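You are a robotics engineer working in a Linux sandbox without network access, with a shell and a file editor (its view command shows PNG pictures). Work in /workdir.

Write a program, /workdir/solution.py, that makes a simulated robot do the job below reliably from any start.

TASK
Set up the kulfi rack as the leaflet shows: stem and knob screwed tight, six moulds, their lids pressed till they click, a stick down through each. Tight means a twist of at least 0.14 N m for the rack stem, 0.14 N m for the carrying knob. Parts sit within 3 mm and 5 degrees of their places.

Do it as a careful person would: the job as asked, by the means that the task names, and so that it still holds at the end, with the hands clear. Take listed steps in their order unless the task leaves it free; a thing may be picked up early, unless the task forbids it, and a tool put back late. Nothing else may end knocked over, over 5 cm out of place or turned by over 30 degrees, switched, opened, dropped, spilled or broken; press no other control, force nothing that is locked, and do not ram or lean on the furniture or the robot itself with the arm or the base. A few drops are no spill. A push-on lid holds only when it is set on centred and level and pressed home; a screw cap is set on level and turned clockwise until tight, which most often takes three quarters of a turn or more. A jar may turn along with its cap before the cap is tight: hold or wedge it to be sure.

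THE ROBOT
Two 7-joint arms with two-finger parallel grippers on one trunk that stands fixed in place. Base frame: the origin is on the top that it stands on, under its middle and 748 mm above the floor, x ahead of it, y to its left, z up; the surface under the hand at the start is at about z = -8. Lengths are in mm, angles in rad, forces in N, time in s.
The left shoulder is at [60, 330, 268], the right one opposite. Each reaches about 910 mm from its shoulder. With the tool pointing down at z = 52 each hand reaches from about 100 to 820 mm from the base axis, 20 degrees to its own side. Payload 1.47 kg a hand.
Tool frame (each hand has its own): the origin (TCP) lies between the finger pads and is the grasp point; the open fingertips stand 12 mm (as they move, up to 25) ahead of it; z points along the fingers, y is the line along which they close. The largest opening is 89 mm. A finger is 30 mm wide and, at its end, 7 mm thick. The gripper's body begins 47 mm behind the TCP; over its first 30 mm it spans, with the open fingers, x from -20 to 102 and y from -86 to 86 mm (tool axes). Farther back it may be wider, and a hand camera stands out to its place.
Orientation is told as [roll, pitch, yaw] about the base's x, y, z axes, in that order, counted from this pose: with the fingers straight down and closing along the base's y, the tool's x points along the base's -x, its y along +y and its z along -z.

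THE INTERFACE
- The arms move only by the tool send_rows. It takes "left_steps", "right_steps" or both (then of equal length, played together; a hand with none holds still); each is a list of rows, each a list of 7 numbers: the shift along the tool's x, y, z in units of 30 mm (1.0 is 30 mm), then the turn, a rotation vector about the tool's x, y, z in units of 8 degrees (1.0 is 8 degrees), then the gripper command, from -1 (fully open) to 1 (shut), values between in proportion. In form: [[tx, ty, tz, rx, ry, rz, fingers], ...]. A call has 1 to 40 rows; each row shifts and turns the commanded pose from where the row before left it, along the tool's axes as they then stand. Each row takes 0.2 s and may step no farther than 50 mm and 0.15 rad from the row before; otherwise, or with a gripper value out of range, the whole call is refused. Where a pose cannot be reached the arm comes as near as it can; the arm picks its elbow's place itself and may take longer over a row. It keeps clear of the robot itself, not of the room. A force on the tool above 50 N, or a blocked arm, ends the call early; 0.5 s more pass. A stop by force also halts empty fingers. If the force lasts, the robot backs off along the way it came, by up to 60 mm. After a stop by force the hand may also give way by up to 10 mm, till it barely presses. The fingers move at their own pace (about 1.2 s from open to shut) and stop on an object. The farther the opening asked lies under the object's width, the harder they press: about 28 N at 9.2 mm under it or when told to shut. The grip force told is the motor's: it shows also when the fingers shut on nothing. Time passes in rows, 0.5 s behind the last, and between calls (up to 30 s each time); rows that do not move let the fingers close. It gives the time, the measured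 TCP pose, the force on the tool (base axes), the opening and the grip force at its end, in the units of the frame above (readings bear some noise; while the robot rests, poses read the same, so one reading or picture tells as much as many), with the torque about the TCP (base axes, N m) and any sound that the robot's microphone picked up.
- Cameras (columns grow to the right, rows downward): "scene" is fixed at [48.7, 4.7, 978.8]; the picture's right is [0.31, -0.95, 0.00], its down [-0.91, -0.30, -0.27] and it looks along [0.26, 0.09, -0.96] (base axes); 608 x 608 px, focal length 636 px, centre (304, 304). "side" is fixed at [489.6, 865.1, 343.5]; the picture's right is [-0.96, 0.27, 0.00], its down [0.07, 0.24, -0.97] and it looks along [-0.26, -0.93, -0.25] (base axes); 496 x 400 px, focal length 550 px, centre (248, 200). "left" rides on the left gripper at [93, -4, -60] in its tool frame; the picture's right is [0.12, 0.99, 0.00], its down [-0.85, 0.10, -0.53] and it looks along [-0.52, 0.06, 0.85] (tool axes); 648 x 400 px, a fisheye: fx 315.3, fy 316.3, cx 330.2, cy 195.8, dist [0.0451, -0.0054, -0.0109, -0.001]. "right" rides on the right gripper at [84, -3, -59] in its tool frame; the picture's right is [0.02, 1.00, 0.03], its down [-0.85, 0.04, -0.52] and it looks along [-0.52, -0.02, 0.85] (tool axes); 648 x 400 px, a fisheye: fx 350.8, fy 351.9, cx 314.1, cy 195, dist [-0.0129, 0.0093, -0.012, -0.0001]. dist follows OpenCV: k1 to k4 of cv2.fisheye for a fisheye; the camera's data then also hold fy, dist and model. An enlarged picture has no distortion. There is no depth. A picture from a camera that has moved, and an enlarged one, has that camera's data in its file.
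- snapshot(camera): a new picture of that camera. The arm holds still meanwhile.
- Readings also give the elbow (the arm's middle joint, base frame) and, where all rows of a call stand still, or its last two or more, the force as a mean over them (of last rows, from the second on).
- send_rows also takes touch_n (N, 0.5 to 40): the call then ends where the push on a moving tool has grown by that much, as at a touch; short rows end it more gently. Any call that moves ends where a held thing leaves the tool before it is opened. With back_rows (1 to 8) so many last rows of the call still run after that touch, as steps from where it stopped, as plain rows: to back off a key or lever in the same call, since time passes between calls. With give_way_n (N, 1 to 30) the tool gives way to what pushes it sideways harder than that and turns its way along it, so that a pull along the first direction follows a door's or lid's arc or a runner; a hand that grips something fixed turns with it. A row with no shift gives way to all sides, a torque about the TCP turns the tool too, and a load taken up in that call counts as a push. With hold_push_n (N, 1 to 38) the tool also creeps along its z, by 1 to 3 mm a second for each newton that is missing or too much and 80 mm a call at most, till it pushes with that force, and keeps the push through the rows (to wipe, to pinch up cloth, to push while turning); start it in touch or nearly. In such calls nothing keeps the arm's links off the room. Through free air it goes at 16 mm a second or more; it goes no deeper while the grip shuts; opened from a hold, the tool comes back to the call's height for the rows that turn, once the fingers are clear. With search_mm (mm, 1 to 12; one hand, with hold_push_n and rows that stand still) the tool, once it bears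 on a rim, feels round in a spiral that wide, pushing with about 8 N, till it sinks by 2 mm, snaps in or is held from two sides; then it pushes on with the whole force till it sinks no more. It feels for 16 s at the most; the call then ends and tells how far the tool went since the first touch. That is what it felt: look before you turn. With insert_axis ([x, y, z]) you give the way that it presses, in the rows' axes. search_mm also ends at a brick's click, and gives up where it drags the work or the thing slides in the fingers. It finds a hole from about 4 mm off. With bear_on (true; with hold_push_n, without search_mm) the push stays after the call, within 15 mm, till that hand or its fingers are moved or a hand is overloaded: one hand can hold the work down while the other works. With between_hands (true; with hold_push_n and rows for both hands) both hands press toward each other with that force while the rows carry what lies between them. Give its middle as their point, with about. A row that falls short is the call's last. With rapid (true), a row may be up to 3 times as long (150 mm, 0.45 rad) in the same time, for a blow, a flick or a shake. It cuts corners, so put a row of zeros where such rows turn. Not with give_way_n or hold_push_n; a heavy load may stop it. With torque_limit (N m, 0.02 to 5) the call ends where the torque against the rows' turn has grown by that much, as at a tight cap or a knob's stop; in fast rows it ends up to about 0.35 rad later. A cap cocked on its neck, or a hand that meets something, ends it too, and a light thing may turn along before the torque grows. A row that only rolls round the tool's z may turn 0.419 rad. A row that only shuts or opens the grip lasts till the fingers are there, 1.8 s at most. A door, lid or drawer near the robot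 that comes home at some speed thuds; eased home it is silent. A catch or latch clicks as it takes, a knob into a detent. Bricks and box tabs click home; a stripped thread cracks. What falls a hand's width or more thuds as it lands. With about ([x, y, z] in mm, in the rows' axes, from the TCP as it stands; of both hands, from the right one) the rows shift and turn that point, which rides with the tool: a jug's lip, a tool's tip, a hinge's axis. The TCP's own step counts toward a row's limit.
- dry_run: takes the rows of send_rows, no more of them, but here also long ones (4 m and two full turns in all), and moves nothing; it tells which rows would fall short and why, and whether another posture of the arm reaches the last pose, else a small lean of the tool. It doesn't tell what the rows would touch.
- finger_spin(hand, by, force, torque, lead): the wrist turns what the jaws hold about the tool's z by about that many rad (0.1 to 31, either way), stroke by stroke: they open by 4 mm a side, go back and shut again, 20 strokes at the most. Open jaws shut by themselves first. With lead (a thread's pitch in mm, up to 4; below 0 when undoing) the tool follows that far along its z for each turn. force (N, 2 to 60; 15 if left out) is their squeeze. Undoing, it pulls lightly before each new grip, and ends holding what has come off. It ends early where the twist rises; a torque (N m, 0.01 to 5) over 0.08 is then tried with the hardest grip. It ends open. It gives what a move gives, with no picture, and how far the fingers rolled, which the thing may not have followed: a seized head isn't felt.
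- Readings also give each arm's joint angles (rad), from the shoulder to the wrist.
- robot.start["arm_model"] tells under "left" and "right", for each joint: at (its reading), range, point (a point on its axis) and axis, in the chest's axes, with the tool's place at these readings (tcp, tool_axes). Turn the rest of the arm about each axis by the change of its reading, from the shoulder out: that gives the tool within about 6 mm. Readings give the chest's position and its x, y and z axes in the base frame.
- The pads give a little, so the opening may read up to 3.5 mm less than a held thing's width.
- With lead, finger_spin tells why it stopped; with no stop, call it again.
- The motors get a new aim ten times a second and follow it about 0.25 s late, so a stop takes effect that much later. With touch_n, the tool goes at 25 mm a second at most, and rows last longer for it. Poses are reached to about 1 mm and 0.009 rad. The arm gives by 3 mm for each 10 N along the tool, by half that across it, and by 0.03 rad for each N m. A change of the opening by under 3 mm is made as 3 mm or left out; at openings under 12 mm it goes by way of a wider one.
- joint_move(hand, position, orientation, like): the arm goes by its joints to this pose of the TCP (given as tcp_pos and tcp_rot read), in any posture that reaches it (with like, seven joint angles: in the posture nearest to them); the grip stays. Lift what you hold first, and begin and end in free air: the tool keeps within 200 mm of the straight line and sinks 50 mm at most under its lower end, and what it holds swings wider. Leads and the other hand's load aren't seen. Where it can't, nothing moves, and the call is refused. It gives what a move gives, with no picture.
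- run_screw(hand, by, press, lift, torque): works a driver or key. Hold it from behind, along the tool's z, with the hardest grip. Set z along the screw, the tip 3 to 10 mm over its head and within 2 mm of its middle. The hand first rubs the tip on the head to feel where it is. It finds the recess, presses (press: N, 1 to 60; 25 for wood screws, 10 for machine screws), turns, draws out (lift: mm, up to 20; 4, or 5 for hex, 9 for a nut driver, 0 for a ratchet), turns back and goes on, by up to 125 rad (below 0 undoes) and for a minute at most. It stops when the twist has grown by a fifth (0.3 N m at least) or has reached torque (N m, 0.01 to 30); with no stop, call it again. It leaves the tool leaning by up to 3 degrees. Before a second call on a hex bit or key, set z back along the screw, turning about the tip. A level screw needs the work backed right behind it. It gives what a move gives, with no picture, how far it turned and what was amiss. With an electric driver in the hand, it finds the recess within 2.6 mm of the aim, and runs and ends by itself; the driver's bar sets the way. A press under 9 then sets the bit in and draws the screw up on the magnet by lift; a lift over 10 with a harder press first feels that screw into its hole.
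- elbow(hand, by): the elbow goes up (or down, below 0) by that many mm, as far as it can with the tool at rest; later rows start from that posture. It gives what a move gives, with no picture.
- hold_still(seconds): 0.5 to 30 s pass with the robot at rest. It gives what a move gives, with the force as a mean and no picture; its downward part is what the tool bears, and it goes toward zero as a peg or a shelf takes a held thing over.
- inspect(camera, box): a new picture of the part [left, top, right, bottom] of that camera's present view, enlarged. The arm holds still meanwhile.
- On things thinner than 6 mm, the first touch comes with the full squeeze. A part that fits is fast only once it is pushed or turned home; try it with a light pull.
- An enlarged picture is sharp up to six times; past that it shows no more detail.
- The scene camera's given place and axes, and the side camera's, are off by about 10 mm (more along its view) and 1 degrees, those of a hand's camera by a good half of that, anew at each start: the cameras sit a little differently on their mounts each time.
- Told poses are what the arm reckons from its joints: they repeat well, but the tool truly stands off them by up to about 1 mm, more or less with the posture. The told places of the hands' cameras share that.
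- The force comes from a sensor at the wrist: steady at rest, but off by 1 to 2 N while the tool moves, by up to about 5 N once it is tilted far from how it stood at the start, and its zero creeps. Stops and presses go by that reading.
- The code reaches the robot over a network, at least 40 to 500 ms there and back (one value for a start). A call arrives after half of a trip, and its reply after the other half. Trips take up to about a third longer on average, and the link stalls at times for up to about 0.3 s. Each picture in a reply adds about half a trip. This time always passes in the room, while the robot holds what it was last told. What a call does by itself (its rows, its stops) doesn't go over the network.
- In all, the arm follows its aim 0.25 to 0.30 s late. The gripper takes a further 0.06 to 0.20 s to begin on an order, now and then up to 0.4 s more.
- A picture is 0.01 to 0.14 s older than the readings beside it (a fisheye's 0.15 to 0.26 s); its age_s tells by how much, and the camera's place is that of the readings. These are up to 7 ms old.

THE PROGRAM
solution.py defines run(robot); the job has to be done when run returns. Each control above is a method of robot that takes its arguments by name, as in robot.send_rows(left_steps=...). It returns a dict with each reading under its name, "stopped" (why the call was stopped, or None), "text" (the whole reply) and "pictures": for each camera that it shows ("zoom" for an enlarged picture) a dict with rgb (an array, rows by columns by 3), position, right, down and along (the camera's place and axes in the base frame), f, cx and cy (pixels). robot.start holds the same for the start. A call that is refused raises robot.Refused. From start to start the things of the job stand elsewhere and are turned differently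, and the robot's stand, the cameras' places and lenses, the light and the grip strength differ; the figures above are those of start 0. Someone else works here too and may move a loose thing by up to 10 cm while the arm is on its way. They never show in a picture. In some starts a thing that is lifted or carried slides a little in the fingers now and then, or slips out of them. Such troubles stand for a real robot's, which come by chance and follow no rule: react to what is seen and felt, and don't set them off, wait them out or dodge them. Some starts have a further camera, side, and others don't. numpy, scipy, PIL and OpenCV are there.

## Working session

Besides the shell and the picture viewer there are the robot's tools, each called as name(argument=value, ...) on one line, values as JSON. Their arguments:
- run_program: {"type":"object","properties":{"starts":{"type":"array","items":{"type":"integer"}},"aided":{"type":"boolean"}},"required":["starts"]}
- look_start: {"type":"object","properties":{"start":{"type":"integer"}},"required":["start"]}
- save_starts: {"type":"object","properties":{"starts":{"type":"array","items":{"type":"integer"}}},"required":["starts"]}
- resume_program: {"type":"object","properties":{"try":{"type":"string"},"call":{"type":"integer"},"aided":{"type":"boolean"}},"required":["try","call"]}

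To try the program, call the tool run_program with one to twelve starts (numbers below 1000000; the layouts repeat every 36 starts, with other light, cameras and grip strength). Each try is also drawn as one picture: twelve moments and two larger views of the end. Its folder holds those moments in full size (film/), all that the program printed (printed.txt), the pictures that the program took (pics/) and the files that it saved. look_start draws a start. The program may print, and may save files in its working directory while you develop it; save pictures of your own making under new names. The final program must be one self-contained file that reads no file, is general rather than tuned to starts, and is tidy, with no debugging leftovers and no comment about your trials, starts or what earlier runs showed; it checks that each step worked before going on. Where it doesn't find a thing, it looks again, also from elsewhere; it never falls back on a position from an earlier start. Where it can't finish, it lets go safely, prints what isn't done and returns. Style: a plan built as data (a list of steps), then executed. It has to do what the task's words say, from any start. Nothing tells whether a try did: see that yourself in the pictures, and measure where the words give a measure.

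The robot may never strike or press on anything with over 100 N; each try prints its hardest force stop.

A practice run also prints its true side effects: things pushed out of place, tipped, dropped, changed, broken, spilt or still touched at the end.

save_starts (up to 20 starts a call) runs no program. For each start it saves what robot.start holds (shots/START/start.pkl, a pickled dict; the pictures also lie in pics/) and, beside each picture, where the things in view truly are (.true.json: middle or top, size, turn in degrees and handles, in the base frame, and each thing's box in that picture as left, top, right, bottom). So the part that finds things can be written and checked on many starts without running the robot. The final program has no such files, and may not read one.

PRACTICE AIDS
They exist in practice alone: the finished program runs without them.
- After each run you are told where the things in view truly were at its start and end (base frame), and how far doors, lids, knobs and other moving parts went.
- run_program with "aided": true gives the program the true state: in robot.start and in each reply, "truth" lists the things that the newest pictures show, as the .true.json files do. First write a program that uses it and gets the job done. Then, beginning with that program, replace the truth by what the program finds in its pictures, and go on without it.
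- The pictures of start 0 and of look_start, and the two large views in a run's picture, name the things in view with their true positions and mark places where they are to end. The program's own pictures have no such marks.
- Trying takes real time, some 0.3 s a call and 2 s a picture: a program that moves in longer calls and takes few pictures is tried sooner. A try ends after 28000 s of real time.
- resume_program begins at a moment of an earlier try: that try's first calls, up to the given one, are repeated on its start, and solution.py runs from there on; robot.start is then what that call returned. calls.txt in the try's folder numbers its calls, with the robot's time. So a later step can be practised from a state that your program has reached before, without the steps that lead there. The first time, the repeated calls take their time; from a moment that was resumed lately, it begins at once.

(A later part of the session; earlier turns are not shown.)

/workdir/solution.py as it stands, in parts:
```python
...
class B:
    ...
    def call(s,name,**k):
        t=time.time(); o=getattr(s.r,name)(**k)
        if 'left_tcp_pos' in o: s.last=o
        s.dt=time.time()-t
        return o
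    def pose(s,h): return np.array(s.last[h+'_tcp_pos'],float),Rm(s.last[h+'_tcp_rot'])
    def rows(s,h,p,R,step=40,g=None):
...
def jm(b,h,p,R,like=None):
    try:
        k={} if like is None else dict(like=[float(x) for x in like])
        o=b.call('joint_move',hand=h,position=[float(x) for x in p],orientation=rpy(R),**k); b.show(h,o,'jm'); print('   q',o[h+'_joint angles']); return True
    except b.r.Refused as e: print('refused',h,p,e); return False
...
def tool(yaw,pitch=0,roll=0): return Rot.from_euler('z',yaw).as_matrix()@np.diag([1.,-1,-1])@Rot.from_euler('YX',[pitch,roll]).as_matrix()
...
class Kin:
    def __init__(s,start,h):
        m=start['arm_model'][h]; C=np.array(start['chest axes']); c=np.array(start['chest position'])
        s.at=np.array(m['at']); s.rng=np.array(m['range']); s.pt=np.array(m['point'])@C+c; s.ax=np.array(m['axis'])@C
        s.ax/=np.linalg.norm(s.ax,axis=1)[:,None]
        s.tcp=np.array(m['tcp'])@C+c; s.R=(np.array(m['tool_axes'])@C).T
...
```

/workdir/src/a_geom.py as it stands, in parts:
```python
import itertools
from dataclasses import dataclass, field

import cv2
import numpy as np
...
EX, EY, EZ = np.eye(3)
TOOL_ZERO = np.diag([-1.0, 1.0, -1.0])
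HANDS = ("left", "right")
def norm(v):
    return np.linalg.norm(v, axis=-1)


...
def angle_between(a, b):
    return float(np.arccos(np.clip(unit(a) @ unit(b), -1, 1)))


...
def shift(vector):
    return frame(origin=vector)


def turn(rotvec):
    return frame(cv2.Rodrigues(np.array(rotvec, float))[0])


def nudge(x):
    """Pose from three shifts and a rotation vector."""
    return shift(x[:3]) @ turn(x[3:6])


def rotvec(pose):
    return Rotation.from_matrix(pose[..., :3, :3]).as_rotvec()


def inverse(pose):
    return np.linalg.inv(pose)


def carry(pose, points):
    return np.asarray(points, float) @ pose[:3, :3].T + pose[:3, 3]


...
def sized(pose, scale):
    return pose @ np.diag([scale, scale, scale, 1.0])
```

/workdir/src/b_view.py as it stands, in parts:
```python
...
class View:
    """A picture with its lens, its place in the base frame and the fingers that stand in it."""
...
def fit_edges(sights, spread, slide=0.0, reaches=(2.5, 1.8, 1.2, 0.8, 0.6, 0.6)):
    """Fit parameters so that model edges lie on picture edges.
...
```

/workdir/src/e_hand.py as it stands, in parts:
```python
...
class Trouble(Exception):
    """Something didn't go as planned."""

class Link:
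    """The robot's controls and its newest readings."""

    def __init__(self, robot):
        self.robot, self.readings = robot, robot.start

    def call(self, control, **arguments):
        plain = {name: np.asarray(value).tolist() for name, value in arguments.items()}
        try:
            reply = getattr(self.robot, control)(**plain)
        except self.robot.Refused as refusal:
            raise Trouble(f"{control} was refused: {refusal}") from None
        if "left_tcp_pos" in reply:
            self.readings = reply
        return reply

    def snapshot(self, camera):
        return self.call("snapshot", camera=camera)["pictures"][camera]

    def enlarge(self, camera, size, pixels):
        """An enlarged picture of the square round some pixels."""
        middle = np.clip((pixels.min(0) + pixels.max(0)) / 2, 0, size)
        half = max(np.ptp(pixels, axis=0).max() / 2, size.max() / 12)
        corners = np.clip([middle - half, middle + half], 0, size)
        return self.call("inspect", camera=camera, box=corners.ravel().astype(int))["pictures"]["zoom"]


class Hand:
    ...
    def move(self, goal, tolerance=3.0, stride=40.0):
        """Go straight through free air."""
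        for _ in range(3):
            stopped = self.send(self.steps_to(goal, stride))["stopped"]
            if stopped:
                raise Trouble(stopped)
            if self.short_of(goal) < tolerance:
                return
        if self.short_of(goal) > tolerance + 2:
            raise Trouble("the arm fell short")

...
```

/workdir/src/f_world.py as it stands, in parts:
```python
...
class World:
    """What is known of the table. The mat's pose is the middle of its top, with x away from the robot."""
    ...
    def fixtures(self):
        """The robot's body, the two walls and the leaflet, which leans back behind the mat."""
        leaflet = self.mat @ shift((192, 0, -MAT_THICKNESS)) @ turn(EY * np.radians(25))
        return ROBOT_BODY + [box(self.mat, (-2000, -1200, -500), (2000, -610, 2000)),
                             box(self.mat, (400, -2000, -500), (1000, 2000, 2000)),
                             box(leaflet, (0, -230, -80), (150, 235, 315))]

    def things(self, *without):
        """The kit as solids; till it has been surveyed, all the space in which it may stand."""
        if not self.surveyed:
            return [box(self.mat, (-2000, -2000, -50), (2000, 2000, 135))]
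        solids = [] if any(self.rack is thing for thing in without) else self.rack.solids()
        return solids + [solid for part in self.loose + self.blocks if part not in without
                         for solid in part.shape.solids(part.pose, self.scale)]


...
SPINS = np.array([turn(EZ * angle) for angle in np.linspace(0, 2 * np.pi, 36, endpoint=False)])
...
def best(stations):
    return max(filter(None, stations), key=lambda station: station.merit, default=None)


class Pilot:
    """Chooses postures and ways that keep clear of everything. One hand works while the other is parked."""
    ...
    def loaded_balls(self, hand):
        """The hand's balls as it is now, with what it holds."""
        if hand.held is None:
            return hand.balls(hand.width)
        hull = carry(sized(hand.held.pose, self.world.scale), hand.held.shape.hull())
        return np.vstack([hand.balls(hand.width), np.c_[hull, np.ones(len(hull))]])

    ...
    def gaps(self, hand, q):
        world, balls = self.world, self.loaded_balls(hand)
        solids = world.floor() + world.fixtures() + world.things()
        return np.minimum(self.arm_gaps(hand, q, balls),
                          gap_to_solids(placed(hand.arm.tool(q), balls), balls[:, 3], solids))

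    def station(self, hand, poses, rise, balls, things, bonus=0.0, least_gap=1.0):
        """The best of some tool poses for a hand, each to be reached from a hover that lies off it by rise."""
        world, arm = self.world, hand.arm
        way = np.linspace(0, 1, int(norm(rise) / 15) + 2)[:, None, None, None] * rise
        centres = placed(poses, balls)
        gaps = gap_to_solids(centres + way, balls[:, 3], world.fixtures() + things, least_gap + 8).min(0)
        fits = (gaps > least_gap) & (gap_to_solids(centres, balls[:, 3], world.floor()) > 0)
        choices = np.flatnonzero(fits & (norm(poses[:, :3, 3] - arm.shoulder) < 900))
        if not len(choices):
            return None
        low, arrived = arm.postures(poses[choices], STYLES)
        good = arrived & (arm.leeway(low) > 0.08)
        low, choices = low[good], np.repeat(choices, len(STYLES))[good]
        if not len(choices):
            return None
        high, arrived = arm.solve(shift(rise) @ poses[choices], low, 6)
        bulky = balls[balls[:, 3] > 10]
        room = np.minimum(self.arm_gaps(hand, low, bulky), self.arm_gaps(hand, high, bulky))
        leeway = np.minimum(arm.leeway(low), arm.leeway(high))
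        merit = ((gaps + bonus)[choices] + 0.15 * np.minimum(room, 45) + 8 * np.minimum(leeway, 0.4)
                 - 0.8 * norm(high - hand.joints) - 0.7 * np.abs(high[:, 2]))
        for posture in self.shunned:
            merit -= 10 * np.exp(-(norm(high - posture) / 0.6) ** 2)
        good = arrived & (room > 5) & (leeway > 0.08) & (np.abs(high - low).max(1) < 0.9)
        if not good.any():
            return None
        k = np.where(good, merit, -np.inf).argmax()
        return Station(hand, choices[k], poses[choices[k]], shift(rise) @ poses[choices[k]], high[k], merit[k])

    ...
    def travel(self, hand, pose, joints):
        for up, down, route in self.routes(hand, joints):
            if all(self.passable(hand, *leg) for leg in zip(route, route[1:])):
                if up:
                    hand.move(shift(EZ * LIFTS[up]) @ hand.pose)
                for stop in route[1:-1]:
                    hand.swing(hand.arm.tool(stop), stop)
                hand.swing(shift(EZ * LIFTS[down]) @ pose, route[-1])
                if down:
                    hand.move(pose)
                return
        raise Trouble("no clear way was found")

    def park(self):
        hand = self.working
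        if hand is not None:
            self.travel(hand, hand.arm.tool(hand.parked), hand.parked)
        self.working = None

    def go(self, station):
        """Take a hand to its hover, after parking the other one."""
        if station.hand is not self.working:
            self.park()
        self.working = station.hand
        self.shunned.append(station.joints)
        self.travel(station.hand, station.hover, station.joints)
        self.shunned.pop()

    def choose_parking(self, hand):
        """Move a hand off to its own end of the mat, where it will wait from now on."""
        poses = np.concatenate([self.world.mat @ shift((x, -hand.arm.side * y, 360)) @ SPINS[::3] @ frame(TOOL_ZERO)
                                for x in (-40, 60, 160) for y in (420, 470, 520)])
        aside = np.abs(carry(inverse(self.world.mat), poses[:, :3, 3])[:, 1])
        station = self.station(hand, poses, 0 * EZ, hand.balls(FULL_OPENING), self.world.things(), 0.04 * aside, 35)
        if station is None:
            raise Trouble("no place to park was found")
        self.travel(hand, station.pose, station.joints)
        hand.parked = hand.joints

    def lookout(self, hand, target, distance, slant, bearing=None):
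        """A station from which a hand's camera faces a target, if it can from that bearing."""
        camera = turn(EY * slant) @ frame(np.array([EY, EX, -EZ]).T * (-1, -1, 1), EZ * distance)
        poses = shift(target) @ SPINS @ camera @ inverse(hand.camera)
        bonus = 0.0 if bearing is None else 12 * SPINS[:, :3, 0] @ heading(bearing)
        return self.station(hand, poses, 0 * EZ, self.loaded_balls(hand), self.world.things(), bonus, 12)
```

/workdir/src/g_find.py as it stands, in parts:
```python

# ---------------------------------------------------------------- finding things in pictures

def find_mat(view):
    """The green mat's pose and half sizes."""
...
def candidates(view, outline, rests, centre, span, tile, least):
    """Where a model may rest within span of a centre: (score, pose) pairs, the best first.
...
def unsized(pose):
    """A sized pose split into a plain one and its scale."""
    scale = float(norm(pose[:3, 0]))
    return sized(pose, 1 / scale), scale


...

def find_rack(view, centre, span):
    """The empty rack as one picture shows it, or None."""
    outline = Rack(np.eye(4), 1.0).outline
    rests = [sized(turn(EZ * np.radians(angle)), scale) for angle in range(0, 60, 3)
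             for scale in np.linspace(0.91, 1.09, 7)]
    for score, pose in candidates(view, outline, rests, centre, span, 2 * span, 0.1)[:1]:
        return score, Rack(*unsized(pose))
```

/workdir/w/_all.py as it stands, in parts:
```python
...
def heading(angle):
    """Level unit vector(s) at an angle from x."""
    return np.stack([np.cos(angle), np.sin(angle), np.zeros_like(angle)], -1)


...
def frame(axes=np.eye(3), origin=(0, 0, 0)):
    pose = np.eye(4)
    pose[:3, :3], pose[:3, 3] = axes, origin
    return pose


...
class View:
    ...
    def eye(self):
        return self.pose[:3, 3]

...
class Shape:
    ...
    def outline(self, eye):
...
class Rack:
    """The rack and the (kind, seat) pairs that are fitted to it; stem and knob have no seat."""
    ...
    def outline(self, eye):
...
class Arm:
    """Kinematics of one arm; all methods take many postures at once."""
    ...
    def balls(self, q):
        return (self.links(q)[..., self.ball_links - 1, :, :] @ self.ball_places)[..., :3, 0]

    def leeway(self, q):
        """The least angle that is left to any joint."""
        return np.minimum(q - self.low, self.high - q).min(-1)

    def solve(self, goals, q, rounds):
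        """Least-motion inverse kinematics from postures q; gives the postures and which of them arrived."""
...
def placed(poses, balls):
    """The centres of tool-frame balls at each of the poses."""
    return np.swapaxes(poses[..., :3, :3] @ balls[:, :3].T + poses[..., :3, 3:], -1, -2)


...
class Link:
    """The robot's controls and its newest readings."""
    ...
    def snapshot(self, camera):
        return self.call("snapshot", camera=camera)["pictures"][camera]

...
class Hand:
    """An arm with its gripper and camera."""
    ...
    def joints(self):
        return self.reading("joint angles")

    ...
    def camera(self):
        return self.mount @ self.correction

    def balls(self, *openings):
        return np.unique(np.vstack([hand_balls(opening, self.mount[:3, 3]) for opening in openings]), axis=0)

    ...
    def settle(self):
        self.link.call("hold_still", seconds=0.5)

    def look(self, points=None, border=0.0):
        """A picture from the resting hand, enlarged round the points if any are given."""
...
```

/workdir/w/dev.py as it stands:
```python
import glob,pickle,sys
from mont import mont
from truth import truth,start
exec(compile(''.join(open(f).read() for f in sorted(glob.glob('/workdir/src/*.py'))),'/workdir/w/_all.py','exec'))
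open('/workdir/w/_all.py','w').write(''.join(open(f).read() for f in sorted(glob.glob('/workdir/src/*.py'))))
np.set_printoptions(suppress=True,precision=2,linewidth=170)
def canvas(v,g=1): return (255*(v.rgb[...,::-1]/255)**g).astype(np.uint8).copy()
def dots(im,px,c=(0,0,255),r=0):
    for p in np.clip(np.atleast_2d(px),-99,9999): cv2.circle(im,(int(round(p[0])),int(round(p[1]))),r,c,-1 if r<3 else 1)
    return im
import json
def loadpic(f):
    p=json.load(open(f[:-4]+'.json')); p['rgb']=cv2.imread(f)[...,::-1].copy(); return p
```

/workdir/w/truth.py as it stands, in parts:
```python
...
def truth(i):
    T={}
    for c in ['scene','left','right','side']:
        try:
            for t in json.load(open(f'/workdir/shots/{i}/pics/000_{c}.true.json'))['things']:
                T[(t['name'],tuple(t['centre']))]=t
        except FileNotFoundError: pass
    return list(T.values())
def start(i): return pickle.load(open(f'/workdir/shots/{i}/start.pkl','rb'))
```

```bash
cd /workdir; python - <<'EOF'
s=open('src/g_find.py').read()
a=s.index('def find_rack')
s=s[:a]+'''def find_rack(view, centre, span):
    """The empty rack as one picture shows it, or None."""
    rests = [sized(turn(EZ * np.radians(angle)), scale)
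             for angle in range(0, 60, 3) for scale in np.linspace(0.92, 1.08, 5)]
    found = candidates(view, Rack(np.eye(4), 1.0).outline, rests, centre, span, 2 * span, 0.2)
    return Rack(*unsized(found[0][1])) if found else None


def calibrate(rack, hands, views):
    """Fit the rack's pose and scale together with the mounts of the hands' cameras; gives the least share."""
    for slide in (14, 4, 0):
        def local(x, view, k):
            return (inverse(view.told @ hands[k].correction @ nudge(x[7 + 6 * k:]))
                    @ sized(rack.pose @ nudge(x), rack.scale * (1 + x[6])))

        sights = [(view, in_sight(view, rack.outline, sized(rack.pose, rack.scale)), partial(local, view=view, k=k))
                  for k, hand in enumerate(hands) for view in views[hand]]
        x, shares = fit_edges(sights, [10, 10, 10, 0.05, 0.05, 0.05, 0.03] + [5, 5, 5, 0.015, 0.015, 0.015] * 2, slide)
        rack.pose, rack.scale = rack.pose @ nudge(x), rack.scale * (1 + x[6])
        for k, hand in enumerate(hands):
            hand.correction = hand.correction @ nudge(x[7 + 6 * k:])
    print(np.round(shares, 2), rack.pose[:3, 3], rotvec(rack.pose) * 57.3, rack.scale, [np.r_[h.correction[:3, 3], rotvec(h.correction) * 57.3] for h in hands])  # DEV
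    return min(shares)
'''
s=s.replace('''def find_rack(''','''def hidden(points, eye, solids):
    """Which points have a solid between them and the eye."""
    probes = points + np.linspace(0.01, 0.8, 32)[:, None, None] * (eye - points)
    middles = probes.mean(1)
    spans = norm(probes - middles[:, None]).max(1)
    covered = np.zeros(len(points), bool)
    for solid in solids:
        covered |= (solid.distance(probes[solid.distance(middles) < spans]) < 0).any(0)
    return covered


def in_sight(view, outline, pose, solids=()):
    """An outline without the stretches that the fingers or some solids hide."""
    def seen(eye):
        points, tangents = outline(eye)
        free = ~hidden(carry(pose, points), view.eye, [*view.fingers, *solids])
        return points[free], tangents[free]

    return seen


def find_rack(''',1)
open('src/g_find.py','w').write(s)
s=open('src/a_geom.py').read()
s=s.replace("from dataclasses import dataclass, field\n","from dataclasses import dataclass, field\nfrom functools import partial\n")
open('src/a_geom.py','w').write(s)
s=open('src/f_world.py').read()
s=s.replace("0.15 * np.minimum(room, 45)","0.15 * room")
open('src/f_world.py','w').write(s)
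EOF
cat > src/h_scout.py <<'EOF'


# ---------------------------------------------------------------- looking round

# Distance, slant and bearing (from the first look's) of the looks at the rack that calibrate a hand's camera.
CALIBRATION_LOOKS = ((330, 0.15, 0.0), (200, 0.65, 1.4), (320, 0.6, 2.8), (210, 0.4, 4.2))
SURVEY = ((300, 0), (510, 0), (510, -210), (510, -420), (300, -420), (300, -210), (90, -210), (90, -420),
          (300, 420), (510, 420), (510, 210), (300, 210), (90, 0), (90, 210), (90, 420))


class Scout:
    """Keeps the world up to date by looking."""

    def __init__(self, link, pilot):
        self.link, self.pilot, self.world, self.hands = link, pilot, pilot.world, pilot.hands

    def face(self, hands, target, distance, slants, bearing=None):
        """Bring the camera of one of the hands to face a target; gives that hand, or None if none can."""
        for slant, hand in itertools.product(slants, hands):
            station = self.pilot.lookout(hand, target, distance, slant, bearing)
            if station:
                self.pilot.go(station)
                hand.settle()
                return hand
        return None

    def nearest_first(self, target):
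        return sorted(self.hands, key=lambda hand: norm(hand.arm.shoulder - target) - 60 * (hand is self.pilot.working))

    def measure_rack(self):
        world = self.world
        scene = View(self.link.snapshot("scene"))
        world.mat, world.mat_half = find_mat(scene)
        rough = find_rack(scene, carry(world.mat, (-90, 0, 0)), 220)
        target = carry(rough.pose, EZ * 35)
        views = {hand: [] for hand in self.hands}
        rack = None
        for hand in self.hands:
            for distance, slant, bearing in CALIBRATION_LOOKS:
                self.face([hand], target, distance, (slant, 0.55, 0.3), hand.arm.side * (bearing - 1.4))
                views[hand].append(hand.look(target[None], 105 if rack else 150))
                rack = rack or find_rack(views[hand][0], target, 70)
                target = carry(rack.pose, EZ * 35)
        calibrate(rack, self.hands, views)
        world.rack = rack
        world.mat = shift(rack.pose[:3, 3] - rough.pose[:3, 3]) @ world.mat

    def survey(self):
        for x, y in SURVEY:
            target = np.array([x, y, 20.0])
            hand = self.face(self.nearest_first(target), target, 330, (0.1, 0.4, 0.7))
            print("survey", x, y, hand and hand.name)  # DEV
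            if hand:
                hand.look()
EOF
cat > src/z_run.py <<'EOF'


def run(robot):
    link = Link(robot)
    hands = [Hand(link, name) for name in HANDS]
    world = World(*find_mat(View(robot.start["pictures"]["scene"])))
    pilot = Pilot(hands, world)
    for hand in hands:
        pilot.choose_parking(hand)
    scout = Scout(link, pilot)
    scout.measure_rack()
    scout.survey()
    dev_state(world, hands, "end")  # DEV
EOF
cat > w/devtail.py <<'EOF'


# ================= DEV ONLY
import pickle, time, traceback
np.set_printoptions(suppress=True, precision=2, linewidth=220)
class Recorder:
    def __init__(s, robot):
        s.robot, s.start, s.Refused, s.log = robot, robot.start, robot.Refused, []
        s.t0 = time.time()
    def __getattr__(s, name):
        def call(**k):
            t = time.time()
            try: o = getattr(s.robot, name)(**k)
            except s.Refused as e:
                s.log.append((name, k, str(e))); print('  #%d REFUSED' % len(s.log), name, e); raise
            e = dict(o); e['pictures'] = {c: {a: b for a, b in p.items() if a != 'rgb'} for c, p in o['pictures'].items()}; e['real'] = time.time() - t
            s.log.append((name, k, e))
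            extra = [l for l in o['text'].split('\n') if not l.startswith(('left_', 'right_', 'chest', 'clock')) and 'joints allow' not in l and 'as was asked' not in l and 'stops so far' not in l and 'mean' not in l]
            if extra and name not in ('snapshot', 'inspect'): print('  #%d t=%s' % (len(s.log), o.get('clock')), name, extra)
            return o
        return call
def dev_state(world, hands, tag):
    P = lambda p: p and (p.kind, p.pose)
    st = dict(mat=world.mat, half=world.mat_half, rack=world.rack and (world.rack.pose, world.rack.scale, list(world.rack.fitted)), loose=[P(p) for p in world.loose], blocks=[P(p) for p in world.blocks],
              hands=[dict(correction=h.correction, parked=h.parked, mount=h.mount, opening=h.opening, held=P(h.held)) for h in hands], call=len(REC.log), tag=tag)
    STATES.append(st)
    print('== state', len(STATES) - 1, tag, 'call', len(REC.log), 'sim', hands[0].link.readings['clock'], 'real %.0f cpu %.0f' % (time.time() - REC.t0, time.process_time()))
STATES = []
_run = run
def run(robot):
    global REC
    REC = Recorder(robot)
    try: _run(REC)
    except Exception: print(traceback.format_exc())
    finally:
        pickle.dump((REC.log, STATES), open('log.pkl', 'wb'))
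        print('\n' * 2000)
EOF
cat > w/build.sh <<'EOF'
#!/bin/bash
# build.sh dev|final [extra tail files]
cd /workdir
if [ "$1" = final ]; then cat src/*.py | grep -v '# DEV$' > solution.py; else shift; cat src/*.py w/devtail.py "$@" > solution.py; fi
python -m py_compile solution.py && wc -l solution.py
EOF
chmod +x w/build.sh; w/build.sh dev
cat > w/fake.py <<'EOF'
from dev import *
import time
class Fake:
    """kinematic stand-in"""
    class Refused(Exception): pass
    def __init__(s,i):
        s.start=start(i); s.r={k:v for k,v in s.start.items() if k not in('pictures','arm_model')}; s.arms={h:Arm(s.start,h) for h in HANDS}; s.calls=[]; s.t=0
    def put(s,h,q):
        T=s.arms[h].tool(q); s.r[h+'_joint angles']=list(q); s.r[h+'_tcp_pos']=T[:3,3]; s.r[h+'_tcp_rot']=Rotation.from_matrix(T[:3,:3]@TOOL_ZERO).as_euler('xyz')
    def out(s): s.r['clock']=s.t; return dict(s.r,stopped=None,text='',pictures={})
    def joint_move(s,hand,position,orientation,like):
        d=np.abs(np.array(like)-s.r[hand+'_joint angles']).max(); s.t+=0.9+d/1.2; s.calls.append(('jm',hand,round(d,1))); s.put(hand,np.array(like)); return s.out()
    def hold_still(s,seconds): s.t+=seconds; return s.out()
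    def send_rows(s,**k):
        for h in HANDS:
            if h+'_steps' in k:
                q=np.array(s.r[h+'_joint angles']); T=s.arms[h].tool(q)
                for row in k[h+'_steps']:
                    T=T@nudge(np.array(row[:6])*np.repeat([30,np.radians(8)],3)); q=s.arms[h].solve(T[None],q[None],5)[0][0]; s.t+=0.2
                    if s.arms[h].leeway(q)<0: print('LIMIT',h,q)
                s.put(h,q); s.r[h+'_width']=(1-row[6])*44.5; s.t+=0.6; s.calls.append(('rows',h,len(k[h+'_steps'])))
        return s.out()
EOF
cd w; cat > t.py <<'EOF'
from fake import *
for i in map(int,sys.argv[1:]):
    t=time.time(); r=Fake(i); link=Link(r); hands=[Hand(link,n) for n in HANDS]; world=World(*find_mat(View(r.start['pictures']['scene']))); pilot=Pilot(hands,world); sc=Scout(link,pilot)
    out=[]
    try:
        g0=[pilot.gaps(h,h.joints[None])[0].round() for h in hands]
        for h in hands: pilot.choose_parking(h)
        out.append(('park',g0,[pilot.gaps(h,h.joints[None])[0].round() for h in hands],len(r.calls)))
        target=np.array([t for t in truth(i) if t['name']=='mould rack'][0]['centre'])
        for hand in hands:
            for distance, slant, bearing in CALIBRATION_LOOKS:
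                h=sc.face([hand], target, distance, (slant, 0.55, 0.3), hand.arm.side * (bearing - 1.4))
                e=(hand.pose@hand.camera)[:3,3]-target; out.append(h and '%.1f/%.1f'%(np.arctan2(e[1],e[0]),angle_between(e,EZ)))
        out.append('t=%d'%r.t)
        for x,y in SURVEY:
            target=np.array([x,y,20.]); h=sc.face(sc.nearest_first(target), target, 330, (0.1, 0.4, 0.7)); out.append(h and h.name[0]+'%.1f'%angle_between((h.pose@h.camera)[:3,3]-target,EZ))
    except Trouble as e: out.append(e)
    print(i,*out,'calls',len(r.calls),'sim %d cpu %d'%(r.t,time.time()-t))
EOF
python t.py 0 12 16 24 27 | sed 's/np.float64//g'
```

```text
1100 solution.py
0 ('park', [(60.0), (42.0)], [(60.0), (60.0)], 4) 1.4/0.1 None -1.4/0.6 None -1.2/0.1 None 1.4/0.6 None t=32 r0.1 r0.1 r0.1 r0.1 r0.1 r0.1 no clear way was found calls 19 sim 45 cpu 4
12 ('park', [(60.0), (60.0)], [(60.0), (52.0)], 2) 1.2/0.1 None -0.7/0.6 None -1.4/0.2 None 1.4/0.6 None t=21 r0.1 r0.1 r0.1 r0.1 r0.1 r0.1 r0.1 r0.1 l0.1 l0.1 l0.1 l0.1 l0.1 l0.1 l0.1 calls 23 sim 59 cpu 2
16 ('park', [(60.0), (-18.0)], [(60.0), (60.0)], 3) 1.4/0.1 None -1.4/0.6 None -1.2/0.2 None 1.4/0.6 None t=27 r0.1 r0.1 r0.1 r0.1 r0.1 r0.1 r0.1 r0.1 l0.1 l0.1 l0.1 l0.1 l0.1 l0.1 l0.1 calls 29 sim 68 cpu 3
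24 ('park', [(60.0), (-29.0)], [(60.0), (58.0)], 6) 1.4/0.2 None -1.4/0.6 -2.8/0.4 -1.4/0.2 None 1.2/0.6 None t=34 r0.1 r0.1 r0.1 r0.1 r0.1 r0.1 no clear way was found calls 22 sim 52 cpu 5
27 ('park', [(60.0), (51.0)], [(60.0), (60.0)], 3) 1.2/0.1 None -1.4/0.6 None -1.9/0.1 None 1.0/0.6 None t=25 r0.1 r0.1 r0.1 r0.1 r0.1 r0.1 r0.1 no clear way was found calls 21 sim 48 cpu 5
```

```bash
cd /workdir; python - <<'EOF'
s=open('src/f_world.py').read()
s=s.replace("return [box(self.mat, (-2000, -2000, -50), (2000, 2000, 135))]","return [box(self.mat, (x, -2000, -50), (2000, 2000, top)) for x, top in ((-2000, 95), (50, 150))]")
open('src/f_world.py','w').write(s)
EOF
cd w; sed -i "s/except Trouble as e: out.append(e)/except Trouble as e: out+=[e,pilot.working.name,pilot.working.joints,pilot.shunned,pilot.working.parked,pilot.gaps(pilot.working,np.array([pilot.working.joints]+pilot.shunned))]/" t.py; python t.py 0 24 27 | sed 's/np.float64//g'; python - <<'EOF'
from fake import *
for i in (16,24):
    r=Fake(i); link=Link(r); hands=[Hand(link,n) for n in HANDS]; world=World(*find_mat(View(r.start['pictures']['scene'])));h=hands[1]
    print(h.joints,h.pose[:3,3]); print(np.array([(s.distance(h.arm.balls(h.joints))-h.arm.ball_radii)[4:].min() for s in world.fixtures()]))
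    b=h.balls(89); print(np.array([(s.distance(placed(h.pose,b))-b[:,3]).min() for s in world.fixtures()]))
EOF
```

```text
0 ('park', [(60.0), (42.0)], [(60.0), (60.0)], 4) 1.4/0.1 -0.0/0.6 -1.4/0.6 -2.8/0.4 -1.2/0.1 0.0/0.6 1.4/0.6 2.8/0.4 t=39 r0.1 r0.1 r0.1 r0.1 r0.1 r0.1 no clear way was found right [-0.14 -0.63  0.75  2.38  0.03  1.5   2.05] [array([ 2.58, -1.1 , -0.38,  2.65, -0.4 ,  2.01,  2.95])] [-0.86 -1.19  0.18  2.42  0.18  1.9  -2.62] [60.   21.69] calls 23 sim 52 cpu 5
24 ('park', [(60.0), (-29.0)], [(60.0), (58.0)], 6) 1.4/0.2 0.0/0.7 -1.4/0.6 -2.8/0.4 -1.4/0.2 -0.0/0.6 1.2/0.6 2.8/0.4 t=40 r0.1 r0.1 r0.1 r0.1 r0.1 r0.1 no clear way was found right [-0.13 -0.63  0.73  2.37  0.09  1.47  2.1 ] [array([ 2.61, -1.17, -0.34,  2.68, -0.39,  1.96,  2.89])] [-0.85 -0.95  0.32  2.33  0.26  1.73 -2.52] [60.   22.65] calls 25 sim 57 cpu 5
27 ('park', [(60.0), (51.0)], [(60.0), (60.0)], 3) 1.2/0.1 -0.0/0.6 -1.4/0.6 -2.8/0.4 -1.9/0.1 0.0/0.7 1.0/0.6 3.0/0.4 t=35 r0.1 r0.1 r0.1 r0.1 r0.1 r0.1 r0.1 no clear way was found right [ 2.57 -1.12 -0.36  2.66 -0.44  1.99  2.9 ] [array([-0.69, -1.54, -0.13,  2.84, -0.02,  1.77, -0.88])] [-0.93 -0.97  0.3   2.34  0.25  1.74 -2.57] [28.61  5.69] calls 24 sim 57 cpu 5
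[-1.25  0.82  1.81  1.7  -0.8   1.66 -2.56] [ 550.2 -330.3  313.5]
[367.91 359.85 312.14 351.98 650.5  263.76 659.32 625.32 252.76 113.76 -17.79 245.07 297.05]
[580.95 575.08 514.39 534.79 726.18 475.61 765.36 730.55 476.64 392.47 106.28 228.16 231.82]
[ 1.12 -0.33 -0.63  2.16 -0.2   1.25 -2.57] [ 429.2 -173.5  278.1]
[355.56 344.89 279.85 337.8  622.   282.27 642.22 592.99 271.27 132.27 -29.18 279.46 248.67]
[415.75 405.   332.08 361.59 533.79 382.94 570.36 531.13 397.64 309.13 283.46 262.88 206.85]
```

```bash
cd /workdir; python - <<'EOF'
s=open('src/f_world.py').read()
a=s.index('    def go(self, station):'); b=s.index('    def choose_parking')
s=s[:a]+'''    def go(self, choose):
        """Take a hand to the hover of the station that choose gives, after parking the other hand."""
        for _ in range(5):
            station = choose()
            if station is None:
                return None
            if station.hand is not self.working:
                self.park()
            self.working = station.hand
            try:
                self.travel(station.hand, station.hover, station.joints)
                return station
            except NoWay:
                self.shunned.append(station.joints)
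        return None

'''+s[b:]
s=s.replace('raise Trouble("no clear way was found")','raise NoWay("no clear way was found")')
s=s.replace('''                 - 0.8 * norm(high - hand.joints) - 0.7 * np.abs(high[:, 2]))''','''                 - norm((high - hand.joints) * (2, 1, 1, 1, 1, 1, 0.6)) - 3 * (hand is not self.working)
                 - 0.7 * np.abs(high[:, 2]) - 6 * np.maximum(np.abs(high[:, 0]) - 1.7, 0))''')
a=s.index('    def lookout(')
s=s[:a]+'''    def lookout(self, hand, target, distance, slants, bearing=None):
        """A station from which a hand's camera faces a target, if it can at the first slant and from that bearing."""
        camera = frame(np.array([EY, EX, -EZ]).T * (-1, -1, 1), EZ * distance)
        poses = np.concatenate([shift(target) @ SPINS @ turn(EY * slant) @ camera for slant in slants])
        wish = np.zeros(len(SPINS)) if bearing is None else 12 * SPINS[:, :3, 0] @ heading(bearing)
        bonus = np.concatenate([wish - 4 * k for k in range(len(slants))])
        return self.station(hand, poses @ inverse(hand.camera), 0 * EZ, self.loaded_balls(hand),
                            self.world.things(), bonus, 12)
'''
open('src/f_world.py','w').write(s)
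s=open('src/e_hand.py').read()
s=s.replace('''class Link:''','''class NoWay(Trouble):
    """A move can't be made."""


class Link:''')
s=s.replace('raise Trouble(f"{control} was refused','raise NoWay(f"{control} was refused').replace('raise Trouble("the arm fell short")','raise NoWay("the arm fell short")')
open('src/e_hand.py','w').write(s)
s=open('src/h_scout.py').read()
a=s.index('        for slant, hand in itertools'); b=s.index('    def measure_rack')
s=s[:a]+'''        station = self.pilot.go(lambda: best(self.pilot.lookout(hand, target, distance, slants, bearing)
                                             for hand in hands))
        if station is None:
            return None
        station.hand.settle()
        return station.hand

'''+s[b:]
s=s.replace("self.nearest_first(target)","self.hands")
open('src/h_scout.py','w').write(s)
EOF
cd w; sed -i 's/sc.nearest_first(target)/hands/' t.py; python t.py 0 4 7 11 15 18 24 26 27 33 | sed 's/np.float64//g'; cd ..; w/build.sh dev
```

```text
0 ('park', [(60.0), (42.0)], [(60.0), (60.0)], 4) 1.4/0.1 -0.0/0.6 -1.4/0.6 -2.8/0.4 -1.2/0.2 0.0/0.6 1.4/0.6 2.8/0.4 t=35 r0.1 r0.1 r0.1 r0.1 r0.1 r0.1 r0.7 r0.7 l0.1 l0.1 l0.1 l0.1 l0.1 l0.1 l0.1 calls 32 sim 77 cpu 9
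4 ('park', [(60.0), (60.0)], [(60.0), (60.0)], 2) 1.2/0.1 -0.0/0.7 -1.4/0.6 -2.8/0.4 -1.4/0.1 -0.0/0.7 1.4/0.6 2.8/0.4 t=30 r0.1 r0.1 r0.1 r0.1 r0.1 r0.1 r0.1 r0.1 l0.1 l0.1 l0.1 l0.1 l0.1 l0.1 l0.1 calls 33 sim 74 cpu 7
7 ('park', [(60.0), (60.0)], [(60.0), (52.0)], 2) 1.9/0.1 -0.0/0.7 -0.7/0.6 -2.8/0.4 -1.4/0.2 0.0/0.6 1.4/0.6 2.8/0.4 t=29 r0.1 r0.1 r0.1 r0.1 r0.1 r0.1 r0.1 r0.1 l0.1 l0.1 l0.1 l0.1 l0.1 l0.1 l0.1 calls 31 sim 68 cpu 7
11 ('park', [(60.0), (-15.0)], [(60.0), (60.0)], 4) 1.2/0.1 0.0/0.6 -1.4/0.6 -2.8/0.4 -1.4/0.1 0.0/0.6 1.4/0.6 2.8/0.4 t=35 r0.1 r0.1 r0.1 r0.1 r0.1 r0.1 r0.1 r0.1 l0.1 l0.1 l0.1 l0.1 l0.1 l0.1 l0.1 calls 35 sim 81 cpu 8
15 ('park', [(60.0), (23.0)], [(60.0), (60.0)], 3) 1.4/0.1 0.0/0.6 -1.4/0.6 -2.8/0.4 -1.2/0.1 0.0/0.6 1.4/0.6 2.8/0.4 t=34 r0.1 r0.1 r0.1 r0.1 r0.1 r0.1 r0.1 r0.7 l0.1 l0.1 l0.1 l0.1 l0.1 l0.1 l0.1 calls 36 sim 84 cpu 7
18 ('park', [(60.0), (60.0)], [(60.0), (60.0)], 2) 1.2/0.1 0.0/0.7 -1.4/0.6 -2.8/0.4 -1.9/0.2 0.0/0.7 1.0/0.6 2.8/0.4 t=31 r0.1 r0.1 r0.1 r0.1 r0.1 r0.1 r0.1 r0.1 l0.1 l0.1 l0.1 l0.1 l0.1 l0.1 l0.1 calls 35 sim 79 cpu 8
24 ('park', [(60.0), (-29.0)], [(60.0), (58.0)], 6) 1.4/0.2 0.0/0.7 -1.4/0.6 -2.8/0.4 -1.2/0.1 -0.0/0.6 1.4/0.6 2.8/0.4 t=37 r0.1 r0.1 r0.1 r0.1 r0.1 r0.1 r0.7 r0.7 r0.1 l0.1 l0.1 l0.1 l0.1 l0.1 l0.1 calls 44 sim 95 cpu 9
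26 ('park', [(60.0), (-41.0)], [(60.0), (60.0)], 3) 1.4/0.2 0.0/0.7 -1.4/0.6 -2.8/0.4 -1.2/0.2 -0.0/0.6 1.4/0.6 2.8/0.4 t=34 r0.1 r0.1 r0.1 r0.1 r0.1 r0.1 r0.1 None no clear way was found right [ 0.96 -0.28 -0.09  2.43 -2.95 -1.43  0.36] [array([-0.69, -1.19,  0.28,  2.82,  0.13,  1.54, -0.72]), array([-0.2 , -1.21,  0.03,  2.85, -0.09,  1.58, -0.48]), array([-0.86, -1.24,  0.39,  2.82,  0.23,  1.57, -0.85]), array([-0.2 , -1.21,  0.03,  2.85, -0.09,  1.58, -0.48]), array([-0.86, -1.24,  0.39,  2.82,  0.23,  1.57, -0.85])] [-0.89 -0.99  0.31  2.35  0.26  1.75 -2.6 ] [31.68 33.9  34.35 30.01 34.35 30.01] calls 25 sim 63 cpu 9
27 ('park', [(60.0), (51.0)], [(60.0), (48.0)], 4) 1.4/0.1 -0.0/0.6 -1.4/0.6 -2.8/0.4 -1.0/0.2 -0.0/0.6 1.0/0.6 3.0/0.4 t=37 r0.1 r0.1 r0.1 r0.1 r0.1 r0.1 r0.7 r0.7 l0.1 l0.1 l0.1 l0.1 l0.1 l0.1 l0.1 calls 33 sim 76 cpu 8
33 ('park', [(60.0), (16.0)], [(60.0), (60.0)], 4) 1.4/0.1 0.0/0.6 -1.4/0.6 -2.8/0.4 -1.2/0.1 0.0/0.6 1.4/0.6 2.8/0.4 t=35 r0.1 r0.1 r0.1 r0.1 r0.1 r0.1 r0.7 r0.7 l0.1 l0.1 l0.1 l0.1 l0.1 l0.1 l0.1 calls 37 sim 84 cpu 8
1110 solution.py
```

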